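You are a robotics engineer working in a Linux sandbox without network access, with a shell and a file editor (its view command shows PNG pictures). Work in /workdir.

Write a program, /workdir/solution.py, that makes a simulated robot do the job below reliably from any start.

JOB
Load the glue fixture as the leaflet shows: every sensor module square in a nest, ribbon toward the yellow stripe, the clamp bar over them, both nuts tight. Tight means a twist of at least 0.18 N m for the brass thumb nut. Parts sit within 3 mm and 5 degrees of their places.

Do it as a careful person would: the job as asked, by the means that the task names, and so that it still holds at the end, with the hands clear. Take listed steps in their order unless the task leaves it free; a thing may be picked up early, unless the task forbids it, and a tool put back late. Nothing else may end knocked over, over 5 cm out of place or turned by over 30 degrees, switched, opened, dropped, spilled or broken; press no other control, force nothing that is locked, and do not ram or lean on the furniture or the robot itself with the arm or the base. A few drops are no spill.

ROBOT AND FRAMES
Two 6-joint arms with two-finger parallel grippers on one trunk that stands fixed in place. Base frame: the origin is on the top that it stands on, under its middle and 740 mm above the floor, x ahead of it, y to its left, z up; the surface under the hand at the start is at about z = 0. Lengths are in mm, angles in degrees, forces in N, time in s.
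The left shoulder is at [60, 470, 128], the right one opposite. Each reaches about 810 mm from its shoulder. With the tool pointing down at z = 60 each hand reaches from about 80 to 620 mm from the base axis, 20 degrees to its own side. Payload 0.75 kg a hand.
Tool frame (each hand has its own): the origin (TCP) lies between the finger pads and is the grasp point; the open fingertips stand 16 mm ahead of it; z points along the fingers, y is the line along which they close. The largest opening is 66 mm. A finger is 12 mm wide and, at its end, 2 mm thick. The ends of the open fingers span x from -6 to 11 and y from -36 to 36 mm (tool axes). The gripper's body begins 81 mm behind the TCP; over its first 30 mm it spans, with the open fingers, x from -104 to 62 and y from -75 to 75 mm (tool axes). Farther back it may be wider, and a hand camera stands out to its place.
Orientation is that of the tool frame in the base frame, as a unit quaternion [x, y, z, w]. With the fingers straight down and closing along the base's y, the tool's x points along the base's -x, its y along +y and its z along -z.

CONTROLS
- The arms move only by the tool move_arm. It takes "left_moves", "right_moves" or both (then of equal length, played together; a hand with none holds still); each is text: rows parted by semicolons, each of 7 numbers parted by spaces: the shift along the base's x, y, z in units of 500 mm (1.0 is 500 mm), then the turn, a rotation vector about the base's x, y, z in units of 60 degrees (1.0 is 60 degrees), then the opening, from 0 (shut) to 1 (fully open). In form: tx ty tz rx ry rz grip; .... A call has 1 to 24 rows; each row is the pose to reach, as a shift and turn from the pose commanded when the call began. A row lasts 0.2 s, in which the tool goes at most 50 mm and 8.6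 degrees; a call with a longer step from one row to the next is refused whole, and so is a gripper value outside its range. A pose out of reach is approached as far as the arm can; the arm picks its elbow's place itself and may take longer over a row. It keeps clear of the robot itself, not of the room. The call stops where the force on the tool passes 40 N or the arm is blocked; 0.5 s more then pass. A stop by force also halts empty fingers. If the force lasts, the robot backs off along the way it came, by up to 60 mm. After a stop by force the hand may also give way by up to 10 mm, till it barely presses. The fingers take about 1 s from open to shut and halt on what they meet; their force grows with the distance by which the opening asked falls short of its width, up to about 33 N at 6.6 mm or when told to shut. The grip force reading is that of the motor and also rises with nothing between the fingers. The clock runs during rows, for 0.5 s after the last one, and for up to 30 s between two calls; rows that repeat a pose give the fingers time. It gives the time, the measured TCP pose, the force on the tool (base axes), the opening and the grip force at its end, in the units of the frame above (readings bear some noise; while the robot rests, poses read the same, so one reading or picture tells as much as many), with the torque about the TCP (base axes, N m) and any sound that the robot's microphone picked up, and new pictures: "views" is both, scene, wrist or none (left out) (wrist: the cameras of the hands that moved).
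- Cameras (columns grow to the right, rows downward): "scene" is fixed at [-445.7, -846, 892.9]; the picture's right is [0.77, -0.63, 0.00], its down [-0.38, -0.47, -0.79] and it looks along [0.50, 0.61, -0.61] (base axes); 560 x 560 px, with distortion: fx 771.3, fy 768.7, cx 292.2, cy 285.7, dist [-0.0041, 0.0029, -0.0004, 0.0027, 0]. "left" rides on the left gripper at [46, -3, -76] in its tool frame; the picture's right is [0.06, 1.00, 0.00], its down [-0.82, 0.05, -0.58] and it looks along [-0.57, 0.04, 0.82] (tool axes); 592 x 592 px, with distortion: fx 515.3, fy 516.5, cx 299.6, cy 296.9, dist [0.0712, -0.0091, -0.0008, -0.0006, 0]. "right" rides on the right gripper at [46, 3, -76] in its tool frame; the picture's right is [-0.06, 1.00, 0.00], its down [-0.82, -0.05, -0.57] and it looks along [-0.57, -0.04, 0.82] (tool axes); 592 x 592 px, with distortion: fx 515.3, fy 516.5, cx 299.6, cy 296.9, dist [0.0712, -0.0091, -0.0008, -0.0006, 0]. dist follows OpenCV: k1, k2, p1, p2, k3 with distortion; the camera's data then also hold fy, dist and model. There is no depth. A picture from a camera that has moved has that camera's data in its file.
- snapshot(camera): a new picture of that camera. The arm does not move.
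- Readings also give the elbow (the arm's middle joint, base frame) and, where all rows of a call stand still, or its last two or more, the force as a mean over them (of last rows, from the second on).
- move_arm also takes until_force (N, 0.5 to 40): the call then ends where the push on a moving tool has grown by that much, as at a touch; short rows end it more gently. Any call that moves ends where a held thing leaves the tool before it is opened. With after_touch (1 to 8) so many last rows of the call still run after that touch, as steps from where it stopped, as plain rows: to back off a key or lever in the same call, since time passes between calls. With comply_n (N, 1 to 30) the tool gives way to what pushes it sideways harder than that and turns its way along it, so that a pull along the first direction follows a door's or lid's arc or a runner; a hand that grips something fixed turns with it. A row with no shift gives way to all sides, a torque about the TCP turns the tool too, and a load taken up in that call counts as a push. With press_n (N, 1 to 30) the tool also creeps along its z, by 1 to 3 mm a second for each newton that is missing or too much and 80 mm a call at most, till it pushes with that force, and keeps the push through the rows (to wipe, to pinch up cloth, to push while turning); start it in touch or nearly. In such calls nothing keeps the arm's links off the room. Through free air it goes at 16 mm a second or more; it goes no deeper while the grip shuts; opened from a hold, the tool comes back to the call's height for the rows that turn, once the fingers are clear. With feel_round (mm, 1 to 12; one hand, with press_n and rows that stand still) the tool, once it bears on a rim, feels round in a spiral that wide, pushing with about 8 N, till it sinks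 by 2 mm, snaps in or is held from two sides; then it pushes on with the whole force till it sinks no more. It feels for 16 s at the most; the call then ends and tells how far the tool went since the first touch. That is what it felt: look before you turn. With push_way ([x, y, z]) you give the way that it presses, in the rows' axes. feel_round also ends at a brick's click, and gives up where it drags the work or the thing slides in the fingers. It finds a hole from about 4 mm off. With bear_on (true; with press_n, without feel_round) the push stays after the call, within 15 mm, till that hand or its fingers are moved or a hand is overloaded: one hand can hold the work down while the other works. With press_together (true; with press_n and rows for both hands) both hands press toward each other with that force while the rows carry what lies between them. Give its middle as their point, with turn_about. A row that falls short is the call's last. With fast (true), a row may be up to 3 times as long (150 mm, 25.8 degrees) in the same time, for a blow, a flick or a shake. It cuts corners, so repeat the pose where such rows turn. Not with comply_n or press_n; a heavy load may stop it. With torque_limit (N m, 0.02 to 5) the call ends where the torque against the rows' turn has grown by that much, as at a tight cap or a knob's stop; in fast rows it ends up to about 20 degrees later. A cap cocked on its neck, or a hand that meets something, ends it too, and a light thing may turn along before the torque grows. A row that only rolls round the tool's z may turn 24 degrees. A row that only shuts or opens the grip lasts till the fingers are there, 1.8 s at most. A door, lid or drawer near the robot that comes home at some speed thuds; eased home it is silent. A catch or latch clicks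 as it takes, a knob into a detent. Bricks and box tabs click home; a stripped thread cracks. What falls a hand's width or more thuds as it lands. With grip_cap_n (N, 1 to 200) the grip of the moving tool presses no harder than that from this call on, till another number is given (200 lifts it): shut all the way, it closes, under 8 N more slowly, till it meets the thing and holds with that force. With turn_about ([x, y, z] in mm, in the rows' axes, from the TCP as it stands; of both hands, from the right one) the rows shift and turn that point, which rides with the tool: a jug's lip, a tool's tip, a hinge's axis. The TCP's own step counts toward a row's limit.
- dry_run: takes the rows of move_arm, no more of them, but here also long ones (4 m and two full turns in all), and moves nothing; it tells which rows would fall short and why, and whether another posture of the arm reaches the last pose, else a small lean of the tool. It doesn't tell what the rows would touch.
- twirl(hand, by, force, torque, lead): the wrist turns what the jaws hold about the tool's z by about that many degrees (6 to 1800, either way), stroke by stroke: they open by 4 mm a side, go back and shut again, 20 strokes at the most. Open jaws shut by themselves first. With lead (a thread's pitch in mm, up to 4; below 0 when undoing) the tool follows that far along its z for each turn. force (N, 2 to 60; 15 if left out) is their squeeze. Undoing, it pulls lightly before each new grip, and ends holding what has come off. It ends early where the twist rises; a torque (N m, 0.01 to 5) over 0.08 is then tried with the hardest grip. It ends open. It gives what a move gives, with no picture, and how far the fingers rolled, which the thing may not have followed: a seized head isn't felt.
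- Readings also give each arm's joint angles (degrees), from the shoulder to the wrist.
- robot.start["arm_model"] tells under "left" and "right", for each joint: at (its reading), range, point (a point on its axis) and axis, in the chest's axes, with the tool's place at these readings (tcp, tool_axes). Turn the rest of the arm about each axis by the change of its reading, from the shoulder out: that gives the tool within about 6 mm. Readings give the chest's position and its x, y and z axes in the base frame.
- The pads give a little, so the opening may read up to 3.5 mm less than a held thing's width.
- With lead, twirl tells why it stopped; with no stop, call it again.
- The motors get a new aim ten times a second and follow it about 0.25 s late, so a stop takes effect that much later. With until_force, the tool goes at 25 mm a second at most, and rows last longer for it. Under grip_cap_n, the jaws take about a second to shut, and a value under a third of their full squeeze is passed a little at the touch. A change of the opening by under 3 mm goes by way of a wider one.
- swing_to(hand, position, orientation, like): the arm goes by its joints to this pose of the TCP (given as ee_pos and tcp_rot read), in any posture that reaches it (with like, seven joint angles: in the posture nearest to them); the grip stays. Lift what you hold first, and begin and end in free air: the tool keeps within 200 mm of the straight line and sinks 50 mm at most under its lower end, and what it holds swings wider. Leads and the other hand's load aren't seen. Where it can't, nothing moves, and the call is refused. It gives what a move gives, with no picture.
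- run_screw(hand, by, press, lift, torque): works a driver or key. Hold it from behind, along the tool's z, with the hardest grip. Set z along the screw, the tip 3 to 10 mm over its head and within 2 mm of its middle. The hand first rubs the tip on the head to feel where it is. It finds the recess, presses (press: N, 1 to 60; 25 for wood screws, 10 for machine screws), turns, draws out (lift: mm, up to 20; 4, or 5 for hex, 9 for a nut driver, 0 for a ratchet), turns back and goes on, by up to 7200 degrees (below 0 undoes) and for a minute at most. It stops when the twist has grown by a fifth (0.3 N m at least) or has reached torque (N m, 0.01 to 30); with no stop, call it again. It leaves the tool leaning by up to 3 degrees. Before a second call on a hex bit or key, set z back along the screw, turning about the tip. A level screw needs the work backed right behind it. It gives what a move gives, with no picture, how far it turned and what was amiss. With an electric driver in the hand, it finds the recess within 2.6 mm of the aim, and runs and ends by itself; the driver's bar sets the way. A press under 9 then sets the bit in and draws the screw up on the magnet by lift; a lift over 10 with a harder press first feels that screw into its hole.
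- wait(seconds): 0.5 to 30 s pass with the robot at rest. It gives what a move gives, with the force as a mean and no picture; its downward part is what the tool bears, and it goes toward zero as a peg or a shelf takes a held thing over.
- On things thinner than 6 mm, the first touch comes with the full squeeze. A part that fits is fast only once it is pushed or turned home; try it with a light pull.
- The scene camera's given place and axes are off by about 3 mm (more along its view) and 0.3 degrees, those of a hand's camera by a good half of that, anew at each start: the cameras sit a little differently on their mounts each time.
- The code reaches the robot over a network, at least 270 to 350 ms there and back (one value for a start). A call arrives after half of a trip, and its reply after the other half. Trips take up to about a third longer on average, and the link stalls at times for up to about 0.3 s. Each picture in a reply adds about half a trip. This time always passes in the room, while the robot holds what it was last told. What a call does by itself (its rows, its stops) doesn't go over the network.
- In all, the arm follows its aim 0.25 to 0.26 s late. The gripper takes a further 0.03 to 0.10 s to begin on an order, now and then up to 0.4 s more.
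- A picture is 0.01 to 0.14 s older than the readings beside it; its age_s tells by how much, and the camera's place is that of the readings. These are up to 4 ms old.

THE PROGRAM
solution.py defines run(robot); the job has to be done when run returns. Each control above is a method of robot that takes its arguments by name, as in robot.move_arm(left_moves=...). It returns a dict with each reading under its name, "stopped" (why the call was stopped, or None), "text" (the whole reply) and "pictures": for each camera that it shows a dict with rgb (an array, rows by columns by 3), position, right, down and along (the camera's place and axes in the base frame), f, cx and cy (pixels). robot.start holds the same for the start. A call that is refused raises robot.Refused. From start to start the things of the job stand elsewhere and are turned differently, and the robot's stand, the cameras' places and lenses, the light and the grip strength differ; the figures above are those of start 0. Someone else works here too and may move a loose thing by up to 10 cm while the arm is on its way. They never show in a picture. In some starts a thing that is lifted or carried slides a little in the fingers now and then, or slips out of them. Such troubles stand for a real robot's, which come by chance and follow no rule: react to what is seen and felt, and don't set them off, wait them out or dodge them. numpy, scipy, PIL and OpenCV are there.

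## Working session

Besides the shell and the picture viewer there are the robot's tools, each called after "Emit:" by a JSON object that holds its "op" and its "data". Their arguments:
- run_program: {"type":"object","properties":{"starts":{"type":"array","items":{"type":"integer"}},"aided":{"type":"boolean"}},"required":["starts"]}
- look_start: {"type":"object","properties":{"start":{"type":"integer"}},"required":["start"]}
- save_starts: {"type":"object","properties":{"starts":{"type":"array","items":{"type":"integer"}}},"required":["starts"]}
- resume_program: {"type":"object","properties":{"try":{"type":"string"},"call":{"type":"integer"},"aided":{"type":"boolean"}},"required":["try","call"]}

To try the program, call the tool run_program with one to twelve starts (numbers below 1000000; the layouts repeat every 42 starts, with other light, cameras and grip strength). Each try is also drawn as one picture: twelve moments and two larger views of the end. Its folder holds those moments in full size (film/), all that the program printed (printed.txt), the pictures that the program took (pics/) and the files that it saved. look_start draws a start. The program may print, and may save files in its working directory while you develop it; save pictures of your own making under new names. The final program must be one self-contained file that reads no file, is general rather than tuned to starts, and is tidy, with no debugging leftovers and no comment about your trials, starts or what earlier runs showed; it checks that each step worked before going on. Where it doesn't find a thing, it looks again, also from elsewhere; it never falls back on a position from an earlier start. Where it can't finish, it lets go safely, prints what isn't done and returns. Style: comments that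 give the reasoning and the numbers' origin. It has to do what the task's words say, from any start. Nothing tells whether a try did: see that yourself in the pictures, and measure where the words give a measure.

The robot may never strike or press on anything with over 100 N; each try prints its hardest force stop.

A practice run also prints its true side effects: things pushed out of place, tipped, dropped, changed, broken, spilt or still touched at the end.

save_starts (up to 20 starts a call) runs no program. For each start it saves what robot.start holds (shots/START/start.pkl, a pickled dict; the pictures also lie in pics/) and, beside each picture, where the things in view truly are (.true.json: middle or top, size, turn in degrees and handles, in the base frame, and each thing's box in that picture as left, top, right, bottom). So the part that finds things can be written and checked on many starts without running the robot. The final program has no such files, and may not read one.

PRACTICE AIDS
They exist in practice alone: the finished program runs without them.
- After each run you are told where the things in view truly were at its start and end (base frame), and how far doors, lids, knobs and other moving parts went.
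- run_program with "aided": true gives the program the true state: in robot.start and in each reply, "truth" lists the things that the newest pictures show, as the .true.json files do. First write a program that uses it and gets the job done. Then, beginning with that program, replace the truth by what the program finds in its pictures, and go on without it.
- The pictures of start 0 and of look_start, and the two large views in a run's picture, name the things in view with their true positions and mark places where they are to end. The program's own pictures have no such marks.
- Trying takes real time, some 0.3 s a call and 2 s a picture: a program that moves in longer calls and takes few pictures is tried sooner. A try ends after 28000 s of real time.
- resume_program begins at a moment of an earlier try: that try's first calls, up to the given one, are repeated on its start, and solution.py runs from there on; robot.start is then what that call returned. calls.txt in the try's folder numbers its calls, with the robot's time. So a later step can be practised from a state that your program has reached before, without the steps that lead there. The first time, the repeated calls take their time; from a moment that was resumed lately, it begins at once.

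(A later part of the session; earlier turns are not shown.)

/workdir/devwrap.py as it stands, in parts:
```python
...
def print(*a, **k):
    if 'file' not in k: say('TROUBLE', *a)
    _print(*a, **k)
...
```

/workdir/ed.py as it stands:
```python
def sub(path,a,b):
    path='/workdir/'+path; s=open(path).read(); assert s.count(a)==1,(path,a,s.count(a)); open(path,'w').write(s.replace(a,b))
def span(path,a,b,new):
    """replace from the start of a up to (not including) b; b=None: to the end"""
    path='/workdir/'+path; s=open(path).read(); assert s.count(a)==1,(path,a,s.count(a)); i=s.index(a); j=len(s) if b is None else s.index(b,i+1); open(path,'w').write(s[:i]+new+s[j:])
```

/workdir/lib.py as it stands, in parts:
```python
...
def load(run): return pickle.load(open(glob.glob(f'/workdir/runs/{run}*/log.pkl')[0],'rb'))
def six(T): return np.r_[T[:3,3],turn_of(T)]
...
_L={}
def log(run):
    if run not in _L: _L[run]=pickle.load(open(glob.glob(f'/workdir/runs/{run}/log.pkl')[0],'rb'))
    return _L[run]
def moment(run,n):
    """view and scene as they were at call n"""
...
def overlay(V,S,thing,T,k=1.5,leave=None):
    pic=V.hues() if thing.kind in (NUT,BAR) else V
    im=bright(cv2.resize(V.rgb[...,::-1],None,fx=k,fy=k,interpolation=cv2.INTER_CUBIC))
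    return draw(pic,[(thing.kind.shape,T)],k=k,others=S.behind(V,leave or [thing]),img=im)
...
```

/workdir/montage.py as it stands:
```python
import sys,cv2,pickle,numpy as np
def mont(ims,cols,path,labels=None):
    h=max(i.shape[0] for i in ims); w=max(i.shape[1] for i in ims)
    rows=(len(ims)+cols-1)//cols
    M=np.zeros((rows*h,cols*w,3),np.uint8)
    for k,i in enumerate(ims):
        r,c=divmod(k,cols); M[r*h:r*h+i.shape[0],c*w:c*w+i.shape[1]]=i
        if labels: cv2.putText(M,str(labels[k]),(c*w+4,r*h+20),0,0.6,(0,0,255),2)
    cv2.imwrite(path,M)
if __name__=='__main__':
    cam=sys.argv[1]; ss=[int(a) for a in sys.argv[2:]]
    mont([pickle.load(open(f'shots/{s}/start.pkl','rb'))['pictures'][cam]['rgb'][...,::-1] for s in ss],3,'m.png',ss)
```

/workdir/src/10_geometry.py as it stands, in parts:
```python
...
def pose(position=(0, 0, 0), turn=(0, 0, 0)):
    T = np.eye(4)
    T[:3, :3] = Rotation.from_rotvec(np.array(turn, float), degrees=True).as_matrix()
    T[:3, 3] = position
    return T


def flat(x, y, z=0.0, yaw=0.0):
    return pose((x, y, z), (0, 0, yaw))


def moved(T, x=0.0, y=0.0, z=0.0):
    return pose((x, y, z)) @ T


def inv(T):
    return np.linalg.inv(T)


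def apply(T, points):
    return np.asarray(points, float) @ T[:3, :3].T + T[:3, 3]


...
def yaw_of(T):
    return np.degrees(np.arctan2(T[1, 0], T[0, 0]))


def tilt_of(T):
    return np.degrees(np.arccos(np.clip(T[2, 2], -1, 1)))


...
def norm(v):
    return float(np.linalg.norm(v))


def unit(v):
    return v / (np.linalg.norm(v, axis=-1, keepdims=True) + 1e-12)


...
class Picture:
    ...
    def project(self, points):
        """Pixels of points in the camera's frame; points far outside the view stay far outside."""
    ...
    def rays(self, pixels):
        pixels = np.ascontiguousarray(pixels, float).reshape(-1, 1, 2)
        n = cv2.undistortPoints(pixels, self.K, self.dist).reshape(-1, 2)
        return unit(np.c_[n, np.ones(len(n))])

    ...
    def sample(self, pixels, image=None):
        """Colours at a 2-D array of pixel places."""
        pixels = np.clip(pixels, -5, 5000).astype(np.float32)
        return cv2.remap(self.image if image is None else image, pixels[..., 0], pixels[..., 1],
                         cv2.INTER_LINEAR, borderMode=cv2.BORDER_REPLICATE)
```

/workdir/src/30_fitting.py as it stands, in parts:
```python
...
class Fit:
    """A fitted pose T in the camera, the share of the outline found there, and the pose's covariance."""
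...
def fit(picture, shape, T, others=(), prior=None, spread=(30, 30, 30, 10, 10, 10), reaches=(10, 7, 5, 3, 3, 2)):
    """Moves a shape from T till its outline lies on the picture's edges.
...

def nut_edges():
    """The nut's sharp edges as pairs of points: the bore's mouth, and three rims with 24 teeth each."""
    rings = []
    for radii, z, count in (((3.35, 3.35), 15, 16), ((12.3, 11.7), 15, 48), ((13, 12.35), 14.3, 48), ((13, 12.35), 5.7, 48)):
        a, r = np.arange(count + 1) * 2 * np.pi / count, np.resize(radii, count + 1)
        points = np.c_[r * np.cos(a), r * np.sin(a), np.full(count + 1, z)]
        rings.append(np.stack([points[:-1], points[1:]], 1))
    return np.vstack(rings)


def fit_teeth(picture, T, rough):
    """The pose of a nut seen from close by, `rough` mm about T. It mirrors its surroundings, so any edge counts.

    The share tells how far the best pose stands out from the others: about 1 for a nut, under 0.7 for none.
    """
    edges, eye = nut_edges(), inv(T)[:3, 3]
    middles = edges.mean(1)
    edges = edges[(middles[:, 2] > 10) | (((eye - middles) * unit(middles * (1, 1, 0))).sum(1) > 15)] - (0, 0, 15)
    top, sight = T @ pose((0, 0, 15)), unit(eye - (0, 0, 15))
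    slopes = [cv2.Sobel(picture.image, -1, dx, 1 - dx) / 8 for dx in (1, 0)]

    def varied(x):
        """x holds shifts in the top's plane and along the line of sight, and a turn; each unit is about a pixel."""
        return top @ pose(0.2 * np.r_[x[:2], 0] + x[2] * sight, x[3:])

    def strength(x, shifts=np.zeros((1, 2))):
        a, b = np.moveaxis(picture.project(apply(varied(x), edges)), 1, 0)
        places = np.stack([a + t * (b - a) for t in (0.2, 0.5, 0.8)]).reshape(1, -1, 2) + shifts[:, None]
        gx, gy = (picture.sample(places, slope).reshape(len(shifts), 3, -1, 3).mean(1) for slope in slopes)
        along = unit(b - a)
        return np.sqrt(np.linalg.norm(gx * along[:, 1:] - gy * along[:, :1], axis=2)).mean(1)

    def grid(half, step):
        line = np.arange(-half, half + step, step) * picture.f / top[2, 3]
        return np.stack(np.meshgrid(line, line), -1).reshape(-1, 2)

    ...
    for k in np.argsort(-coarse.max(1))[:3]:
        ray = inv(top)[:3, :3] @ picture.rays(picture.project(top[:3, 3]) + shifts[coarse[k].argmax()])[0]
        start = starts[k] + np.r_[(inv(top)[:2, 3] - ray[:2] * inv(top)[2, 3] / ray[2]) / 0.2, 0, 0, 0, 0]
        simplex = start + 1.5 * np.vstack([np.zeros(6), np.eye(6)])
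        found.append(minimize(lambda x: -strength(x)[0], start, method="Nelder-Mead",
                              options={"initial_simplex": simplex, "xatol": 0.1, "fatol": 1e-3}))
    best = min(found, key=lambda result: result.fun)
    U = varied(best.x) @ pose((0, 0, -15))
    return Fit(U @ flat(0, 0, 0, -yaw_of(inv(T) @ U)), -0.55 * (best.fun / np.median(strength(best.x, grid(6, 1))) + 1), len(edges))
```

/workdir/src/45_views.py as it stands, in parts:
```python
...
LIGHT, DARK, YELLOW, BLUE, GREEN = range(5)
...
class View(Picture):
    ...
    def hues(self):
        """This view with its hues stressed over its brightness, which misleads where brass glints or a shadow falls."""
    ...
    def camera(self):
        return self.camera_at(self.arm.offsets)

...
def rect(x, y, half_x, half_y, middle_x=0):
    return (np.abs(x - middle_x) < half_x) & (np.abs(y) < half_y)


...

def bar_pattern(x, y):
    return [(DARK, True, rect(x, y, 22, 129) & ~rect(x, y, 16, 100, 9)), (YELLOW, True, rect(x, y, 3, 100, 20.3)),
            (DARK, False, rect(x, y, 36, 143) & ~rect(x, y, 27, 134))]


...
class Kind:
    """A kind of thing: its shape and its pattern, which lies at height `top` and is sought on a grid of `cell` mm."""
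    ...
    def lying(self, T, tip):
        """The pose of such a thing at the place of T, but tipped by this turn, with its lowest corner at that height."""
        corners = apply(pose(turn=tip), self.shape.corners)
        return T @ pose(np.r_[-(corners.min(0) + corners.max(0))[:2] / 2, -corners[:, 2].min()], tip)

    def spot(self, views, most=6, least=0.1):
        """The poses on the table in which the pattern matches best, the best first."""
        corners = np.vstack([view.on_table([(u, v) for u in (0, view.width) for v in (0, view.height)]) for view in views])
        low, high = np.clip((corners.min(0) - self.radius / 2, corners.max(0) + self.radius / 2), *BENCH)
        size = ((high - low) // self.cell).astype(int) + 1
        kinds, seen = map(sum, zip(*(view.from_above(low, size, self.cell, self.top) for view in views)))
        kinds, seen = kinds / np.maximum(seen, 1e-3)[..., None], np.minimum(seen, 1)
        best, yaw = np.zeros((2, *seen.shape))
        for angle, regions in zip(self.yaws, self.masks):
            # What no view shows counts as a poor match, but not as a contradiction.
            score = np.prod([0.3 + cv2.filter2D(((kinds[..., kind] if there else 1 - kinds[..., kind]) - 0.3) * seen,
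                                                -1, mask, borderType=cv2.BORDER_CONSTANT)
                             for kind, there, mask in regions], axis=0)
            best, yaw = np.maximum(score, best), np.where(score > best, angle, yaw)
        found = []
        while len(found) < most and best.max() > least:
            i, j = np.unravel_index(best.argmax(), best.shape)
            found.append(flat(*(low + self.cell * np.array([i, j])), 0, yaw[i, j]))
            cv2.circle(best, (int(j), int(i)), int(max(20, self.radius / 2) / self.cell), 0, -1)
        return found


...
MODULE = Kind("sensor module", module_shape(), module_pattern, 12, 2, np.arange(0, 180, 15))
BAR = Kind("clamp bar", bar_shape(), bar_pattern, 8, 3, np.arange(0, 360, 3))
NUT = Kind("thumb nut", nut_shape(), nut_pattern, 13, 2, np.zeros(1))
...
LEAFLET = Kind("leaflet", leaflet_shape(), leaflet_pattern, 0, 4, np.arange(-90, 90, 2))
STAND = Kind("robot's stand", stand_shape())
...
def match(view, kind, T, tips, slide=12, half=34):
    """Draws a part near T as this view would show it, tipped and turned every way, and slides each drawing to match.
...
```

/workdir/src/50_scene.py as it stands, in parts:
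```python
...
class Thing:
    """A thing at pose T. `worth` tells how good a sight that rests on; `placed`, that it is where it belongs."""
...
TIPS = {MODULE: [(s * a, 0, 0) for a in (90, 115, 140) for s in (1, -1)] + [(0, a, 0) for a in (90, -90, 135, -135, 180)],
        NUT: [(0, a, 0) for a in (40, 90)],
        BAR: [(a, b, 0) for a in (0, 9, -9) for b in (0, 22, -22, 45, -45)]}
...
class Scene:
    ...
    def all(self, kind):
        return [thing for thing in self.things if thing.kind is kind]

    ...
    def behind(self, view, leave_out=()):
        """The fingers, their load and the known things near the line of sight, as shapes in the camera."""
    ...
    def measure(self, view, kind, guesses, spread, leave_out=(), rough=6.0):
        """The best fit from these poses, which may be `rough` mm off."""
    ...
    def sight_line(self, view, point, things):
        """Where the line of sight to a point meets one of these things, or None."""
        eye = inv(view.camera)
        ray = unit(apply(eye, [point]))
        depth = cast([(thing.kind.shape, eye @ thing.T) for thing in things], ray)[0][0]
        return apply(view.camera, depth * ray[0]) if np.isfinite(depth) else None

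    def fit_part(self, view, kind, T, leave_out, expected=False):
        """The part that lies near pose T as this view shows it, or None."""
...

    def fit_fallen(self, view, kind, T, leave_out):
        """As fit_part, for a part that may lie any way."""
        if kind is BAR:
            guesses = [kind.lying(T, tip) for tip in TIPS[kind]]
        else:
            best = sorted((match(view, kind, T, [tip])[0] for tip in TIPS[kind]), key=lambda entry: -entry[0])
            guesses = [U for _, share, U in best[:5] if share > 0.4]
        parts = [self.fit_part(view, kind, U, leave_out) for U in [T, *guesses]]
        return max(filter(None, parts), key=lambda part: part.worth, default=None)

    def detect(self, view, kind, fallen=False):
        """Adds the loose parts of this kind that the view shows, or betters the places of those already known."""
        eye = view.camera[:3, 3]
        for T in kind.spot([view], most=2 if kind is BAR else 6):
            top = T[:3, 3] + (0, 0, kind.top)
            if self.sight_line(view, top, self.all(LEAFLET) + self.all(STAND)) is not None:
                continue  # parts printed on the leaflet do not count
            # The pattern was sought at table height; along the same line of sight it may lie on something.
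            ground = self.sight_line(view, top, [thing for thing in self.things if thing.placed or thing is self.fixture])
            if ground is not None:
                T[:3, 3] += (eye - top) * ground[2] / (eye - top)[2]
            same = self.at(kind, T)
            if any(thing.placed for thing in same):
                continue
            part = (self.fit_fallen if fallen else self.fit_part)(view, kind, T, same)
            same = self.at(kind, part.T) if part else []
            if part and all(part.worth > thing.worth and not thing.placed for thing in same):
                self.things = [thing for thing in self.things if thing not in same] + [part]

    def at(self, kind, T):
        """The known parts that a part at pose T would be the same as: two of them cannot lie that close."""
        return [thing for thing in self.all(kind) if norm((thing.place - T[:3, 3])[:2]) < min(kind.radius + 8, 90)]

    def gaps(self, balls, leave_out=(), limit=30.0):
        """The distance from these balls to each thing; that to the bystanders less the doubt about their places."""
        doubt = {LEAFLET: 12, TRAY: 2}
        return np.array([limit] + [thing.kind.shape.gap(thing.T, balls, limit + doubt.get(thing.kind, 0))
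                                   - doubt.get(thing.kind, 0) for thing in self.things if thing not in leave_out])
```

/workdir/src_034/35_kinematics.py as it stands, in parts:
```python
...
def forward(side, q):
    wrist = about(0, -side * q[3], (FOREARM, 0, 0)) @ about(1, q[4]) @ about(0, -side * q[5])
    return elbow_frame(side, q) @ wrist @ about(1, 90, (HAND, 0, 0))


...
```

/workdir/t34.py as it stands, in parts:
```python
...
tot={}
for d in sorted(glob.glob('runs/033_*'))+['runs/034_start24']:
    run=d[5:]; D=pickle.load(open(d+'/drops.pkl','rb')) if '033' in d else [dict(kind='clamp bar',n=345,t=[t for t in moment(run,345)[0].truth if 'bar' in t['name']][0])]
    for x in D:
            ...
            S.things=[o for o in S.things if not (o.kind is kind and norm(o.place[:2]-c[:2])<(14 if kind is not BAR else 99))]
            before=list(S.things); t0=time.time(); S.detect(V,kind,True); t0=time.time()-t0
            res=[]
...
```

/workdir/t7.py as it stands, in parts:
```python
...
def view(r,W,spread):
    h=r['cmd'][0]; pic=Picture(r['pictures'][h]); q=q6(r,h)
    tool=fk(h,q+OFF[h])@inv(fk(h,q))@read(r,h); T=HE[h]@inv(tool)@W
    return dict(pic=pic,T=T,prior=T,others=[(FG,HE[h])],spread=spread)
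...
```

View /workdir/m.png

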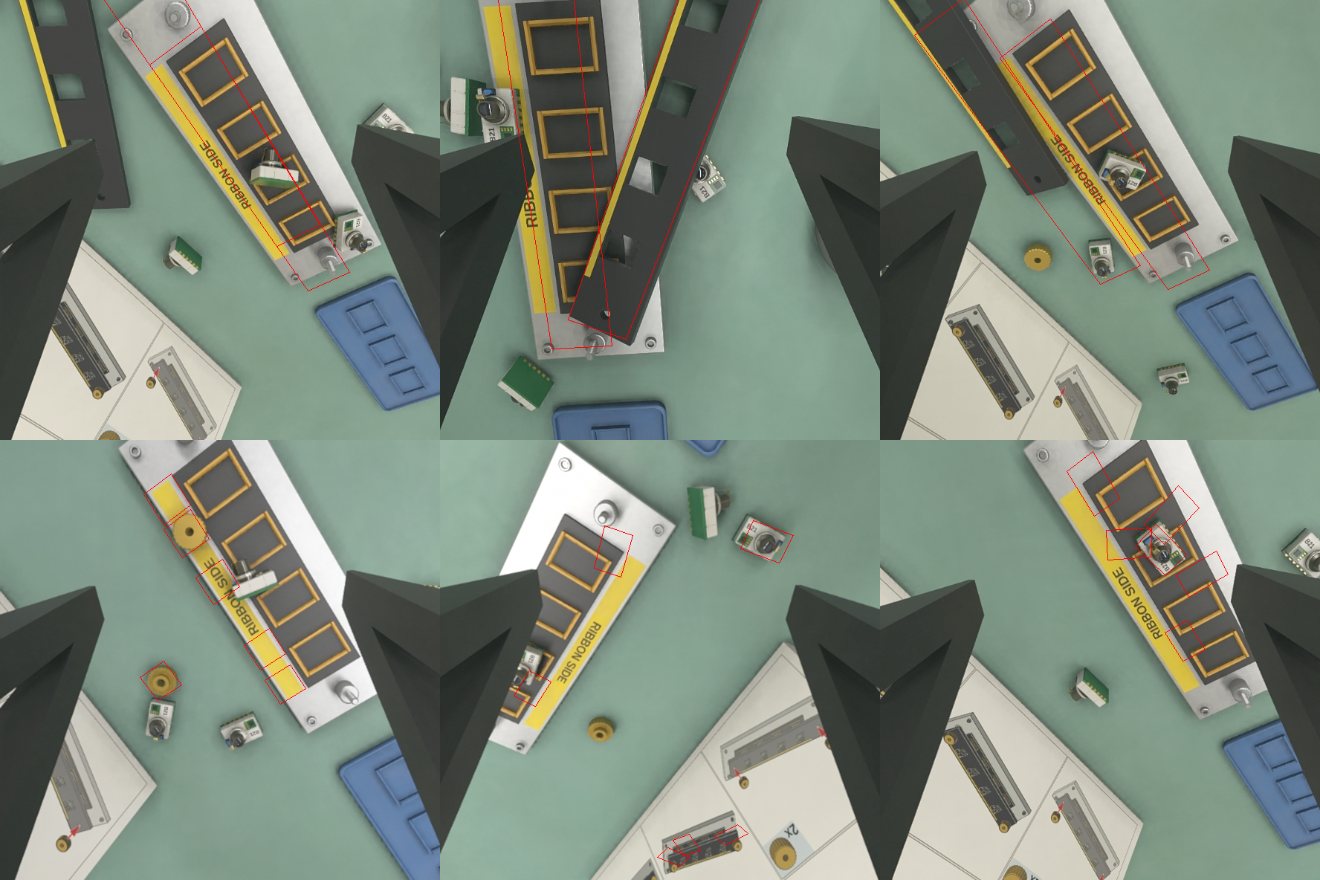

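```bash
cd /workdir && cat > e2.py <<'E'
from ed import *
V='src/45_views.py'; S='src/50_scene.py'
sub(V,'''def bar_pattern(x, y):''','''def flank_pattern(x, y):
    """A module that lies on its side shows its housing as a light strip."""
    return [(LIGHT, True, rect(x, y, 14, 3)), (LIGHT, False, rect(x, y, 26, 16) & ~rect(x, y, 19, 8))]


def bar_pattern(x, y):''')
sub(V,'''BAR = Kind(''','''FLANK = Kind("fallen module", MODULE.shape, flank_pattern, 16, 2, np.arange(0, 180, 15))
BAR = Kind(''')
sub(V,'def spot(self, views, most=6, least=0.1):','def spot(self, views, most, least=0.1):')
span(S,'    def fit_fallen(self','    def at(self','''    def fit_fallen(self, view, kind, T, leave_out):
        """As fit_part, for a part that may lie any way."""
        if kind is BAR:
            # It may lie on something, and be spotted a window or two off.
            rise = 20 * (view.camera - T)[:3, 3] / (view.camera - T)[2, 3]
            guesses = [moved(kind.lying(T, tip), *(k * rise)) for tip in TIPS[kind] for k in (0, 1)]
            for _ in range(2):
                T = view.camera @ self.measure(view, kind, guesses, (20, 20, 15, 10, 20, 20), leave_out, 10).T
                guesses = [T @ flat(0, along) for along in range(-100, 101, 25)]
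            return self.fit_part(view, kind, T, leave_out)
        upright = self.fit_part(view, kind, T, leave_out, kind is NUT)
        best = sorted((match(view, kind, T, [tip])[0] for tip in TIPS[kind]), key=lambda entry: -entry[0])
        parts = [self.fit_part(view, kind, U, leave_out) for _, share, U in best[:5] if share > 0.4]
        # Of so many guesses one fits by chance, so it has to be clearly better than the plain one.
        parts = [part for part in parts if part and part.worth > (1.15 * upright.worth if upright else 4.5)]
        return max(parts, key=lambda part: part.worth, default=upright)

    def candidates(self, view, kind):
        """Poses where the view may show such a part, leaving out those printed on the leaflet."""
        eye, fixed = view.camera[:3, 3], [thing for thing in self.things if thing.placed or thing is self.fixture]
        for T in kind.spot([view], 20):
            top = T[:3, 3] + (0, 0, kind.top)
            if self.sight_line(view, top, self.all(LEAFLET) + self.all(STAND)) is None:
                # The pattern was sought at table height; along the same line of sight it may lie on something.
                ground = self.sight_line(view, top, fixed)
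                yield T if ground is None else moved(T, *((eye - top) * ground[2] / (eye - top)[2]))

    def detect(self, view, kind, fallen=False):
        """Adds the loose parts of this kind that the view shows, or betters the places of those already known."""
        for T in list(self.candidates(view, FLANK if fallen and kind is MODULE else kind))[:3 if kind is BAR else 6]:
            same = self.at(kind, T)
            if any(thing.placed or fallen for thing in same):
                continue
            part = (self.fit_fallen if fallen else self.fit_part)(view, kind, T, same)
            same = self.at(kind, part.T) if part else []
            if part and all(part.worth > thing.worth and not thing.placed for thing in same):
                self.things = [thing for thing in self.things if thing not in same] + [part]

''')
E
python e2.py; sed -i 's/t0=time.time(); S.detect(V,kind,True)/t0=time.time(); S.detect(V,kind); S.detect(V,kind,True)/' t34.py
(python t34.py bar > a.txt 2>&1; python t34.py nut >> a.txt 2>&1) & python t34.py mod > b.txt 2>&1; wait; cat a.txt b.txt | grep -v "t0 z.*MINE[^,]*tilt [0-9]/0[^,]*$"
```

```text
18 270 bar far t3 z29 ['MINE err [-1 -5 -2] tilt 2/3 w10.0'] 4.2s
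19 262 bar far t6 z18 ['MINE err [-2  0  0] tilt 5/6 w16.1'] 4.3s
19 285 bar far t18 z25 ['MINE err [ 0  0 -3] tilt 6/18 w11.5'] 2.2s
19 287 bar close t18 z25 [] 7.8s
20 375 bar far t3 z10 ['MINE err [-2  0  0] tilt 2/3 w15.2'] 6.8s
21 306 bar far t20 z12 ['MINE err [ 0  0 -3] tilt 19/20 w19.1'] 6.6s
21 309 bar close t20 z12 ['MINE err [ 0  1 -2] tilt 20/20 w14.4'] 8.4s
23 256 bar far t25 z13 ['MINE err [-2 -3  0] tilt 24/25 w15.5'] 8.1s
23 258 bar close t25 z13 ['MINE err [-2 -3  0] tilt 26/25 w13.8'] 3.9s
033_start24 200 out of view
033_start24 219 out of view
8 207 bar far t46 z29 ['MINE err [ 4 -3 -1] tilt 46/46 w17.0'] 8.8s
8 210 bar close t46 z29 ['MINE err [ 7 -1 -2] tilt 47/46 w17.7'] 5.7s
24 345 bar far t26 z35 ['MINE err [ 4  4 -1] tilt 27/26 w14.8'] 4.2s
12 159 nut far t180 z8 ['MINE err [  8  -2 -10] tilt 0/180 w7.0'] 2.4s
12 161 nut close t180 z8 ['MINE err [10  1 -5] tilt 0/180 w8.6'] 2.1s
12 249 nut far t180 z8 ['MINE err [12 -1 -8] tilt 0/180 w6.6'] 2.4s
12 252 nut close t180 z8 ['MINE err [11  0 -5] tilt 0/180 w8.6'] 2.1s
18 188 nut far t180 z8 ['MINE err [-4 -3 -9] tilt 0/180 w7.2'] 2.1s
18 190 nut close t180 z8 ['MINE err [ 0 -4 -3] tilt 0/180 w7.5'] 1.7s
19 54 nut far t180 z8 ['MINE err [ -2   1 -11] tilt 0/180 w7.1'] 2.4s
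19 56 nut close t180 z8 ['MINE err [-5  2 -5] tilt 0/180 w8.5'] 2.0s
19 217 nut far t180 z8 ['MINE err [ 2 -3 -9] tilt 0/180 w7.0'] 1.9s
19 220 nut close t180 z8 ['MINE err [-5  0 -6] tilt 0/180 w7.5'] 1.9s
20 91 nut far t180 z8 ['MINE err [-3  1 -9] tilt 1/180 w7.1'] 2.3s
20 93 nut close t180 z8 ['MINE err [-3  2 -4] tilt 0/180 w8.5'] 1.6s
20 352 nut far t90 z13 ['MINE err [-6  4  1] tilt 89/90 w6.1'] 2.3s
20 355 nut close t90 z13 ['MINE err [-3  3  0] tilt 90/90 w8.2'] 2.2s
21 190 nut far t90 z13 ['MINE err [ 0  2 -7] tilt 89/90 w6.4'] 2.3s
21 192 nut close t90 z13 ['MINE err [0 0 0] tilt 89/90 w8.0'] 2.5s
21 259 nut far t180 z8 ['MINE err [ 1  1 -8] tilt 0/180 w6.8'] 2.1s
21 261 nut close t180 z8 ['MINE err [ 0 -1 -5] tilt 0/180 w8.5'] 1.8s
033_start23 186 out of view
23 188 nut close t90 z13 ['MINE err [-1 -4  0] tilt 89/90 w8.5'] 2.5s
033_start24 129 out of view
033_start24 132 out of view
24 153 nut far t180 z8 ['MINE err [ 5  2 -9] tilt 0/180 w6.8'] 2.5s
24 156 nut close t180 z8 ['MINE err [ 3  3 -6] tilt 0/180 w8.5'] 2.2s
8 56 nut far t0 z8 ['MINE err [-1  3 -7] tilt 37/0 w7.0'] 2.9s
18 120 ule far t87 z28 ['MINE err [-6 -1  7] tilt 89/87 w5.5'] 7.3s
18 122 ule close t87 z28 ['MINE err [-1 -4  2] tilt 82/87 w6.5'] 9.0s
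19 77 ule far t112 z9 ['MINE err [-6  1  2] tilt 108/112 w8.1'] 8.5s
19 79 ule close t112 z9 ['MINE err [-5  1  2] tilt 108/112 w9.6'] 7.9s
19 103 ule far t90 z11 ['MINE err [-7 -1  8] tilt 87/90 w7.3'] 7.0s
19 105 ule close t90 z11 ['MINE err [-4  0  1] tilt 85/90 w6.5'] 5.0s
19 148 ule far t10 z26 ['MINE err [-5 -1  3] tilt 11/10 w9.5'] 4.1s
19 150 ule close t10 z26 ['MINE err [-4  1  1] tilt 11/10 w12.3'] 7.3s
19 240 ule far t136 z26 [] 5.4s
19 242 ule close t136 z26 [] 6.2s
20 136 ule far t9 z33 ['MINE err [-5  2 -4] tilt 13/9 w8.3'] 5.6s
20 138 ule close t9 z33 ['MINE err [-1  1  1] tilt 10/9 w9.8'] 6.7s
033_start20 209 out of view
20 211 ule close t90 z11 [] 6.8s
20 326 ule far t90 z11 ['MINE err [-5 -2  6] tilt 90/90 w6.9'] 6.3s
20 329 ule close t90 z11 ['MINE err [-5  2  2] tilt 88/90 w9.1'] 10.6s
21 118 ule far t90 z11 ['MINE err [-1 -2  2] tilt 87/90 w8.3'] 9.2s
21 121 ule close t90 z11 ['MINE err [-2  0  2] tilt 89/90 w8.9'] 10.6s
21 164 ule far t125 z27 ['MINE err [-3 -1 -1] tilt 116/125 w5.4'] 9.7s
21 166 ule close t125 z27 ['MINE err [-1  1  1] tilt 119/125 w6.2'] 11.1s
21 236 ule far t21 z29 ['MINE err [ 3 -2 -1] tilt 18/21 w6.1'] 2.8s
21 238 ule close t21 z29 ['MINE err [0 1 1] tilt 20/21 w9.8'] 2.5s
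23 208 ule far t9 z33 ['MINE err [-4 -3 -1] tilt 10/9 w7.8'] 6.0s
23 210 ule close t9 z33 ['MINE err [-1 -4  0] tilt 9/9 w10.8'] 6.9s
8 76 ule far t90 z11 ['MINE err [-1 -2  3] tilt 87/90 w8.3'] 9.1s
8 78 ule close t90 z11 ['MINE err [ 2 -4  1] tilt 86/90 w6.8'] 6.5s
033_start8 100 out of view
```

```bash
cd /workdir && cat > t35.py <<'E'
from lib import *
ims=[]
V,S=moment('033_start19',287); S.things=[o for o in S.things if o.kind is not BAR]
t=[t for t in V.truth if 'bar' in t['name']][0]; print(t)
om=S.measure
def m(view,kind,g,sp,lo=(),r=6):
    f=om(view,kind,g,sp,lo,r); print(len(g),six(view.camera@f.T),round(f.share,2),f.count); m.last=f; return f
S.measure=m
for T in list(S.candidates(V,BAR))[:2]:
    print('cand',six(T)); S.fit_fallen(V,BAR,T,[]); ims.append(overlay(V,S,Thing(BAR,T),m.last.T,1.1))
V,S=moment('033_start8',56); S.things=[o for o in S.things if o.kind is not NUT]; om=S.measure; S.measure=m
t=[t for t in V.truth if 'nut' in t['name']]; print([x['centre'] for x in t])
for T in list(S.candidates(V,NUT))[:2]:
    print('cand',six(T)); S.fit_part(V,NUT,T,[])
mont(ims,2,'m.png')
E
python t35.py
```

```text
{'name': 'clamp bar', 'centre': [149.0, -67.0, 25.0], 'size': [260.0, 46.0, 8.0], 'yaw': -114.0, 'tilt': 18, 'foot_top_z': [0.0, 49.0]}
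cand [154.75 -49.45   0.     0.     0.   -24.  ]
30 [147.45 -66.5   17.24   6.87 -13.04 -24.33] 0.5 311
9 [144.69 -65.97  20.13  10.14  14.92 -22.55] 0.6 362
1 [144.7  -65.96  20.12  10.16  15.03 -22.54] 0.6 360
1 [144.7  -65.96  20.11  10.16  15.03 -22.54] 0.6 361
cand [216.04 -48.2   16.     0.     0.     0.  ]
30 [224.18 -48.24  29.34   1.03 -69.95  -0.12] 0.37 211
9 [224.81 -98.32  27.88  -0.64 -69.84   0.35] 0.41 173
1 [224.83 -98.34  27.81  -0.78 -69.8    0.39] 0.41 173
1 [224.9  -98.33  27.59  -0.65 -69.81   0.35] 0.42 175
[[44.0, 89.0, 8.0], [137.0, -16.0, 8.0]]
cand [137.06 -17.08   0.     0.     0.     0.  ]
1 [137.37 -16.44  -1.66   0.15  -0.06  -0.  ] 0.77 40
1 [137.36 -16.23  -2.23   0.25  -0.13  -0.  ] 0.77 40
cand [243.01   3.81  12.3    0.     0.     0.  ]
1 [239.48  10.44   3.04  -5.45  42.15  -0.73] 0.0 0
1 [239.48  10.44   3.04  -5.45  42.15  -0.73] 0.0 0
```

View /workdir/m.png

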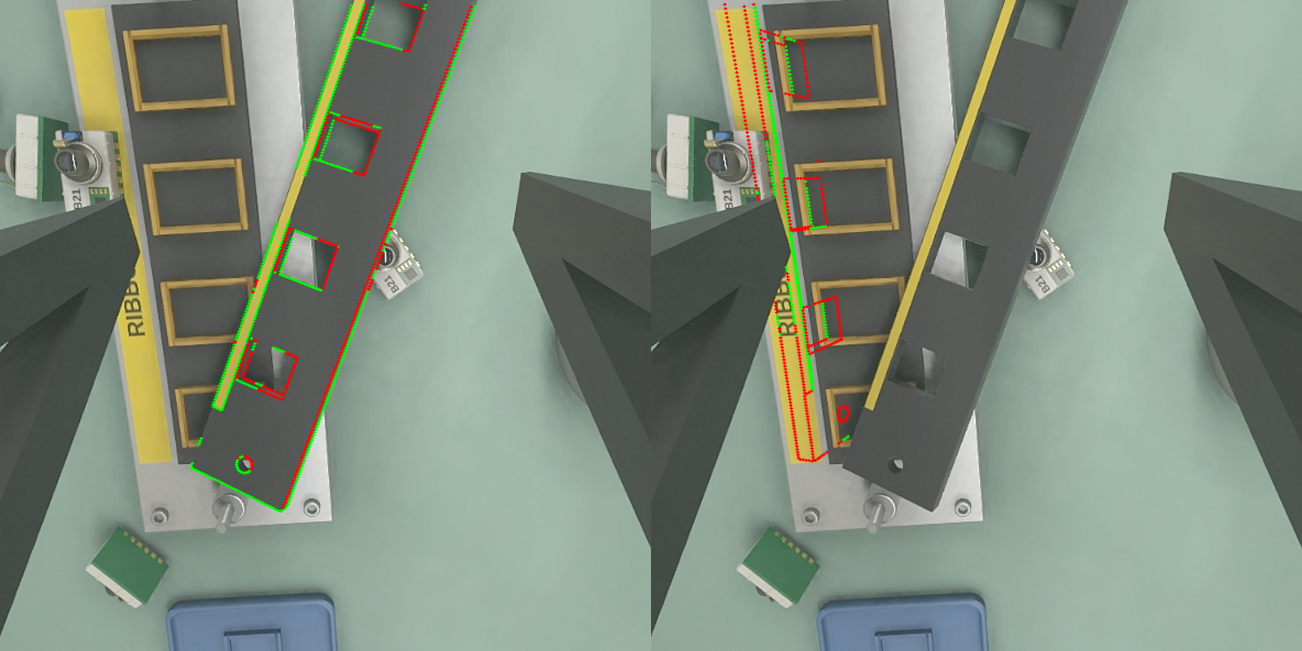

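```bash
cd /workdir && cat > e2.py <<'E'
from ed import *
F='src/30_fitting.py'
span(F,'def nut_edges():','    top, sight = T @','''def rings(*circles):
    """Edges, as pairs of points, round level circles given as (radii by turns, height, number of corners)."""
    edges = []
    for radii, z, count in circles:
        a, r = np.arange(count + 1) * 2 * np.pi / count, np.resize(radii, count + 1)
        points = np.c_[r * np.cos(a), r * np.sin(a), np.full(count + 1, z)]
        edges.append(np.stack([points[:-1], points[1:]], 1))
    return np.vstack(edges)


# The nut's sharp edges: three rims with 24 teeth each, and the bore's mouth, or the boss if it lies upside down.
TEETH = rings(((12.3, 11.7), 15, 48), ((13, 12.35), 14.3, 48), ((13, 12.35), 5.7, 48))
BORE, BOSS = rings((3.35, 15, 16)), rings((3.35, 20, 16), (7, 20, 24))
OVER = pose((0, 0, 20), (180, 0, 0))  # turns a nut over, its disc staying where it is


def fit_teeth(picture, T, rough):
    """The pose of a nut seen from close by, `rough` mm about T. It mirrors its surroundings, so any edge counts.

    The share tells how far the best pose stands out from the others: about 1 for a nut, under 0.7 for none.
    """
    edges, over = (np.vstack([TEETH, BORE]), np.eye(4)) if inv(T)[2, 3] > 10 else (np.vstack([TEETH, BOSS]), OVER)
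    T = T @ over
    middles, eye = edges.mean(1), inv(T)[:3, 3]
    edges = edges[(middles[:, 2] > 10) | (((eye - middles) * unit(middles * (1, 1, 0))).sum(1) > 15)] - (0, 0, 15)
''')
sub(F,'''    return Fit(U @ flat(0, 0, 0, -yaw_of(inv(T) @ U)), -0.55 * (best.fun / np.median(strength(best.x, grid(6, 1))) + 1), len(edges))''',
'''    share = -0.55 * (best.fun / np.median(strength(best.x, grid(6, 1))) + 1)
    return Fit(U @ flat(0, 0, 0, -yaw_of(inv(T) @ U)) @ over, share, len(TEETH))''')
E
python e2.py; cat > t36.py <<'E'
from lib import *
import lib
def edge(V,T,E):
    sl=[cv2.Sobel(V.image,-1,dx,1-dx)/8 for dx in (1,0)]
    a,b=np.moveaxis(V.project(apply(T,E)),1,0); pl=np.stack([a+t*(b-a) for t in (.2,.5,.8)])
    gx,gy=(V.sample(pl,s).mean(0) for s in sl); al=unit(b-a)
    return np.sqrt(np.linalg.norm(gx*al[:,1:]-gy*al[:,:1],axis=1)).mean()
def test(run,n,t):
    V,S=moment(run,n); c=np.array(t['centre'],float); S.things=[o for o in S.things if o.kind is not NUT]
    C=[T for T in S.candidates(V,NUT) if norm(T[:2,3]-c[:2])<20]
    if not C: return
    T=C[0]
    for r in (6,2): T=V.camera@fit(V.hues(),NUT.shape,inv(V.camera)@T,S.behind(V),spread=(20,20,5,2,2,.01),reaches=(12,8,5,3,2,2)).T
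    U=inv(V.camera)@T; a,b=fit_teeth(V,U,7.5),fit_teeth(V,U@OVER,7.5)
    a,b=fit_teeth(V,a.T,3.5),fit_teeth(V,b.T,3.5)
    print(run,n,'tilt',t['tilt'],'d %.0f'%norm(U[:3,3]),'up %.2f over %.2f'%(a.share,b.share),'bore %.2f boss %.2f'%(edge(V,a.T,BORE),edge(V,b.T@OVER,BOSS[16:])),'teeth %.2f %.2f'%(edge(V,a.T,TEETH[:96]),edge(V,b.T@OVER,TEETH[:96])),'tilts %d %d'%(tilt_of(V.camera@a.T),tilt_of(V.camera@b.T)),flush=True)
for d in sorted(glob.glob('runs/033_*')):
    run=d[5:]
    for x in pickle.load(open(d+'/drops.pkl','rb')):
        if x['t'] and x['t']['tilt']==180: test(run,min(v['n'] for v in log(run)['views'] if v['n']>x['n']),x['t'])
    k=0
    for v in log(run)['views']:
        if v['load'] is None and 35<v['width']<50 and k<3:
            a=forward(1 if v['hand']=='left' else -1,v['read']+v['offsets'])
            t=[t for t in v['truth'] if 'nut' in t['name'] and norm(np.array(t['centre'])-a[:3,3])<45 and t['tilt']<3]
            if t: test(run,v['n'],t[0]); k+=1
    lib._L.clear()
E
python t36.py
```

```text
033_start12 161 tilt 180 d 187 up 0.88 over 0.74 bore 5.50 boss 3.40 teeth 3.90 3.91 tilts 1 177
033_start12 252 tilt 180 d 184 up 1.07 over 0.87 bore 5.81 boss 3.25 teeth 4.75 4.77 tilts 1 177
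033_start12 36 tilt 0 d 122 up 0.96 over 0.71 bore 2.51 boss 0.60 teeth 3.01 2.96 tilts 1 178
033_start12 102 tilt 0 d 125 up 1.14 over 0.75 bore 4.24 boss 0.77 teeth 3.94 3.95 tilts 0 178
033_start12 143 tilt 0 d 122 up 1.41 over 0.89 bore 6.67 boss 1.04 teeth 4.04 4.02 tilts 0 179
033_start18 190 tilt 180 d 181 up 0.56 over 0.59 bore 3.25 boss 3.01 teeth 3.32 3.35 tilts 0 177
033_start18 37 tilt 0 d 128 up 1.17 over 0.76 bore 4.65 boss 0.97 teeth 4.62 4.61 tilts 0 179
033_start18 82 tilt 0 d 130 up 1.37 over 0.85 bore 5.58 boss 0.84 teeth 4.31 4.29 tilts 1 179
033_start18 126 tilt 0 d 128 up 1.14 over 0.77 bore 5.22 boss 1.01 teeth 4.87 4.87 tilts 1 179
033_start19 56 tilt 180 d 182 up 1.10 over 0.86 bore 5.01 boss 2.69 teeth 4.80 4.80 tilts 4 176
033_start19 220 tilt 180 d 184 up 0.69 over 0.68 bore 3.45 boss 2.93 teeth 3.53 3.64 tilts 1 178
033_start19 37 tilt 0 d 122 up 1.44 over 0.98 bore 5.76 boss 1.16 teeth 3.71 3.71 tilts 1 179
033_start19 110 tilt 0 d 120 up 1.55 over 0.99 bore 6.67 boss 0.88 teeth 4.23 4.23 tilts 1 178
033_start19 155 tilt 0 d 122 up 1.58 over 0.97 bore 7.46 boss 0.82 teeth 3.58 3.59 tilts 1 178
033_start20 93 tilt 180 d 182 up 1.20 over 0.93 bore 4.97 boss 2.41 teeth 5.69 5.70 tilts 4 174
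033_start20 73 tilt 0 d 116 up 1.01 over 0.72 bore 2.44 boss 0.62 teeth 2.47 2.48 tilts 1 178
033_start20 283 tilt 0 d 120 up 1.22 over 0.82 bore 5.69 boss 1.28 teeth 3.68 3.66 tilts 1 178
033_start20 334 tilt 0 d 121 up 1.04 over 0.68 bore 3.33 boss 0.60 teeth 2.38 2.39 tilts 0 179
033_start21 261 tilt 180 d 183 up 0.99 over 0.79 bore 5.25 boss 2.66 teeth 3.84 3.83 tilts 0 177
033_start21 76 tilt 0 d 123 up 1.01 over 0.71 bore 2.89 boss 0.59 teeth 2.91 2.91 tilts 1 178
033_start21 126 tilt 0 d 121 up 1.46 over 0.94 bore 5.51 boss 1.36 teeth 2.90 2.90 tilts 1 178
033_start21 171 tilt 0 d 123 up 1.12 over 0.78 bore 3.27 boss 0.48 teeth 2.57 2.58 tilts 0 179
033_start23 37 tilt 0 d 125 up 1.32 over 0.84 bore 6.84 boss 1.05 teeth 3.81 3.81 tilts 0 179
033_start23 99 tilt 0 d 127 up 0.99 over 0.68 bore 2.99 boss 0.58 teeth 2.56 2.55 tilts 0 178
033_start23 139 tilt 0 d 124 up 1.42 over 0.89 bore 6.94 boss 0.99 teeth 4.27 4.28 tilts 0 179
033_start24 156 tilt 180 d 183 up 0.57 over 0.57 bore 2.84 boss 2.91 teeth 3.75 3.76 tilts 1 177
033_start24 37 tilt 0 d 128 up 1.26 over 0.80 bore 6.32 boss 0.94 teeth 4.69 4.71 tilts 0 179
033_start24 113 tilt 0 d 128 up 0.90 over 0.63 bore 3.04 boss 0.55 teeth 2.77 2.77 tilts 1 177
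033_start24 137 tilt 0 d 119 up 1.35 over 0.87 bore 5.14 boss 0.69 teeth 4.30 4.31 tilts 0 179
033_start8 38 tilt 0 d 125 up 0.96 over 0.68 bore 2.40 boss 0.61 teeth 2.85 2.85 tilts 1 178
033_start8 148 tilt 0 d 124 up 1.13 over 0.76 bore 3.85 boss 0.59 teeth 2.62 2.62 tilts 0 179
```

```bash
cd /workdir && cat > e2.py <<'E'
from ed import *
F='src/30_fitting.py'
span(F,"# The nut's sharp edges: three rims",None,'''# The nut's sharp edges: the bore's mouth and three rims with 24 teeth each; and the boss's end if it lies upside down.
TEETH = rings((3.35, 15, 16), ((12.3, 11.7), 15, 48), ((13, 12.35), 14.3, 48), ((13, 12.35), 5.7, 48))
BOSS = rings((7, 20, 24))
OVER = pose((0, 0, 20), (180, 0, 0))  # turns a nut over, its disc staying where it is


def fit_teeth(picture, T, rough):
    """The pose of a nut seen from close by, `rough` mm about T. It mirrors its surroundings, so any edge counts.

    The share tells how far the best pose stands out from the others: about 1 for a nut, under 0.7 for none.
    """
    T = T if inv(T)[2, 3] > 10 else T @ OVER  # the face in sight is taken for the top
    middles, eye = TEETH.mean(1), inv(T)[:3, 3]
    teeth = TEETH[(middles[:, 2] > 10) | (((eye - middles) * unit(middles * (1, 1, 0))).sum(1) > 15)]
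    top, sight = T @ pose((0, 0, 15)), unit(eye - (0, 0, 15))
    slopes = [cv2.Sobel(picture.image, -1, dx, 1 - dx) / 8 for dx in (1, 0)]

    def varied(x):
        """x holds shifts in the top's plane and along the line of sight, and a turn; each unit is about a pixel."""
        return top @ pose(0.2 * np.r_[x[:2], 0] + x[2] * sight, x[3:]) @ pose((0, 0, -15))

    def strength(x, shifts=np.zeros((1, 2)), edges=teeth, summary=np.mean):
        a, b = np.moveaxis(picture.project(apply(varied(x), edges)), 1, 0)
        places = np.stack([a + t * (b - a) for t in (0.2, 0.5, 0.8)]).reshape(1, -1, 2) + shifts[:, None]
        gx, gy = (picture.sample(places, slope).reshape(len(shifts), 3, -1, 3).mean(1) for slope in slopes)
        along = unit(b - a)
        return summary(np.sqrt(np.linalg.norm(gx * along[:, 1:] - gy * along[:, :1], axis=2)), 1)

    def grid(half, step):
        line = np.arange(-half, half + step, step) * picture.f / top[2, 3]
        return np.stack(np.meshgrid(line, line), -1).reshape(-1, 2)

    shifts = grid(rough, 0.3)
    starts = [np.array([0, 0, depth, 0, 0, yaw]) for depth in np.linspace(-rough, rough, 3) * 0.7 for yaw in range(0, 15, 3)]
    coarse = np.array([strength(x, shifts) for x in starts])
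    found = []
    for k in np.argsort(-coarse.max(1))[:3]:
        ray = inv(top)[:3, :3] @ picture.rays(picture.project(top[:3, 3]) + shifts[coarse[k].argmax()])[0]
        start = starts[k] + np.r_[(inv(top)[:2, 3] - ray[:2] * inv(top)[2, 3] / ray[2]) / 0.2, 0, 0, 0, 0]
        simplex = start + 1.5 * np.vstack([np.zeros(6), np.eye(6)])
        found.append(minimize(lambda x: -strength(x)[0], start, method="Nelder-Mead",
                              options={"initial_simplex": simplex, "xatol": 0.1, "fatol": 1e-3}))
    best = min(found, key=lambda result: result.fun)
    U = varied(best.x) @ flat(0, 0, 0, -yaw_of(inv(T) @ varied(best.x)))
    # The top is plain where the boss's edge would be; that edge shows about two thirds as strongly as the teeth.
    boss = strength(best.x, edges=BOSS, summary=np.median)[0] / -best.fun
    fit_teeth.boss = boss
    return Fit(U @ OVER if boss > 0.4 else U, -0.55 * (best.fun / np.median(strength(best.x, grid(6, 1))) + 1), len(teeth))
''')
E
python e2.py; cat > t36.py <<'E'
from lib import *
import lib
def test(run,n,t):
    V,S=moment(run,n); c=np.array(t['centre'],float); S.things=[o for o in S.things if o.kind is not NUT]
    C=[T for T in S.candidates(V,NUT) if norm(T[:2,3]-c[:2])<20]
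    if not C: return
    T=C[0]
    for r in (6,2): T=V.camera@fit(V.hues(),NUT.shape,inv(V.camera)@T,S.behind(V),spread=(20,20,5,2,2,.01),reaches=(12,8,5,3,2,2)).T
    U=inv(V.camera)@T; a=fit_teeth(V,U,7.5); b=fit_teeth.boss; a=fit_teeth(V,a.T,3.5)
    return '%.2f %.2f/%.2f'%(a.share,b,fit_teeth.boss)
if sys.argv[1]=='a':
  for d in sorted(glob.glob('runs/033_*')):
    run=d[5:]
    for x in pickle.load(open(d+'/drops.pkl','rb')):
        if x['t'] and x['t']['tilt']==180: print('over',test(run,min(v['n'] for v in log(run)['views'] if v['n']>x['n']),x['t']))
    lib._L.clear()
for d in sorted(glob.glob('runs/033_*' if sys.argv[1]=='a' else 'runs/034_*')):
    run=d[5:]; A=[];B=[]
    for v in log(run)['views']:
        a=forward(1 if v['hand']=='left' else -1,v['read']+v['offsets'])
        if v['load'] is None and 30<v['width']<50:
            t=[t for t in v['truth'] if 'nut' in t['name'] and norm(np.array(t['centre'])-a[:3,3])<45 and t['tilt']<3]
            if t: A.append(test(run,v['n'],t[0]))
        elif v['load'] and v['load'][0]=='thumb nut':
            V,S=moment(run,v['n']); f=fit_teeth(V,inv(V.arm.mount)@V.arm.load.T,3); B.append(round(fit_teeth.boss,2))
    print(run,'free',A,'held',np.array(B),flush=True); lib._L.clear()
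E
python t36.py a > a.txt & python t36.py b > b.txt; wait; cat a.txt b.txt
```

```text
over 0.88 0.62/0.65
over 1.07 0.57/0.56
over 0.56 0.75/0.73
over 1.10 0.43/0.42
over 0.69 0.48/0.49
over 1.20 0.38/0.36
over 0.99 0.63/0.63
over 0.57 0.67/0.70
033_start12 free ['0.96 0.16/0.16', '1.14 0.21/0.21', '1.41 0.21/0.21', '1.32 0.22/0.22', '1.27 0.23/0.23'] held [0.19 0.22 0.2  0.24 0.26]
033_start18 free ['1.17 0.23/0.23', '1.37 0.18/0.18', '1.14 0.19/0.19', '0.97 0.24/0.24', '1.17 0.21/0.21'] held [0.23 0.21 0.21 0.21 0.24]
033_start19 free ['1.44 0.21/0.21', '1.55 0.19/0.19', '1.58 0.18/0.18', '1.16 0.19/0.19'] held [0.32 0.22 0.21 0.19]
033_start20 free ['1.01 0.18/0.18', '1.22 0.25/0.25', '1.04 0.20/0.19'] held [0.52 0.27 0.16]
033_start21 free ['1.01 0.17/0.17', '1.46 0.14/0.14', '1.12 0.15/0.15', '1.35 0.19/0.19'] held [0.16 0.29 0.15 0.2 ]
033_start23 free ['1.32 0.22/0.23', '0.99 0.17/0.17', '1.42 0.17/0.17', '1.07 0.15/0.15', '1.40 0.22/0.22'] held [0.28 0.16 0.21 0.15 0.22]
033_start24 free ['1.26 0.14/0.14', '0.90 0.16/0.16', '1.35 0.15/0.15'] held [0.27 0.14 0.17]
033_start8 free ['0.96 0.19/0.19', '1.13 0.16/0.16'] held [0.18 0.17]
034_start12 free ['1.15 0.20/0.20', '1.62 0.20/0.20', '0.98 0.14/0.14', '1.68 0.18/0.18'] held [0.21 0.18 0.19 0.19 0.2  0.19 0.18 0.16 0.2  0.2  0.22 0.22 0.2 ]
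034_start18 free ['1.10 0.21/0.21', '1.25 0.12/0.13', '1.48 0.21/0.21', '1.59 0.21/0.21'] held [0.23 0.15 0.15 0.17 0.17 0.17 0.14 0.18 0.17 0.14 0.24 0.2  0.2  0.2  0.22 0.22 0.26 0.26 0.2 ]
034_start19 free ['1.47 0.19/0.19', '1.22 0.12/0.12', '1.54 0.19/0.19', '1.71 0.18/0.18'] held [0.25 0.15 0.16 0.15 0.16 0.21 0.19 0.21 0.18 0.18 0.19]
034_start20 free ['1.02 0.17/0.16', '1.24 0.15/0.15', '0.97 0.31/0.31', '1.69 0.18/0.18'] held [0.19 0.15 0.17 0.15 0.17 0.14 0.16 0.26 0.22 0.22 0.21 0.22 0.22]
034_start21 free ['1.02 0.17/0.17', '1.03 0.17/0.18', '0.93 0.17/0.17', '1.55 0.18/0.19', '1.05 0.15/0.15', '1.67 0.18/0.18'] held [0.16 0.13 0.15 0.18 0.18 0.21 0.2  0.21 0.21 0.15 0.19 0.19 0.21 0.2  0.2  0.19]
034_start23 free ['0.99 0.15/0.15', '1.36 0.13/0.13', '1.47 0.21/0.21', '1.74 0.17/0.17'] held [0.14 0.14 0.16 0.15 0.16 0.14 0.14 0.15 0.25 0.17 0.18 0.19 0.24 0.25 0.25 0.22]
034_start24 free [] held []
034_start7 free ['1.16 0.20/0.20', '1.03 0.15/0.15', '1.02 0.16/0.16', '1.25 0.12/0.12', '1.25 0.13/0.13', '0.83 0.16/0.16', '1.50 0.22/0.23'] held [0.27 0.15 0.16 0.17 0.2  0.2  0.21 0.19 0.2  0.18 0.18 0.21 0.19 0.23 0.2  0.21]
```

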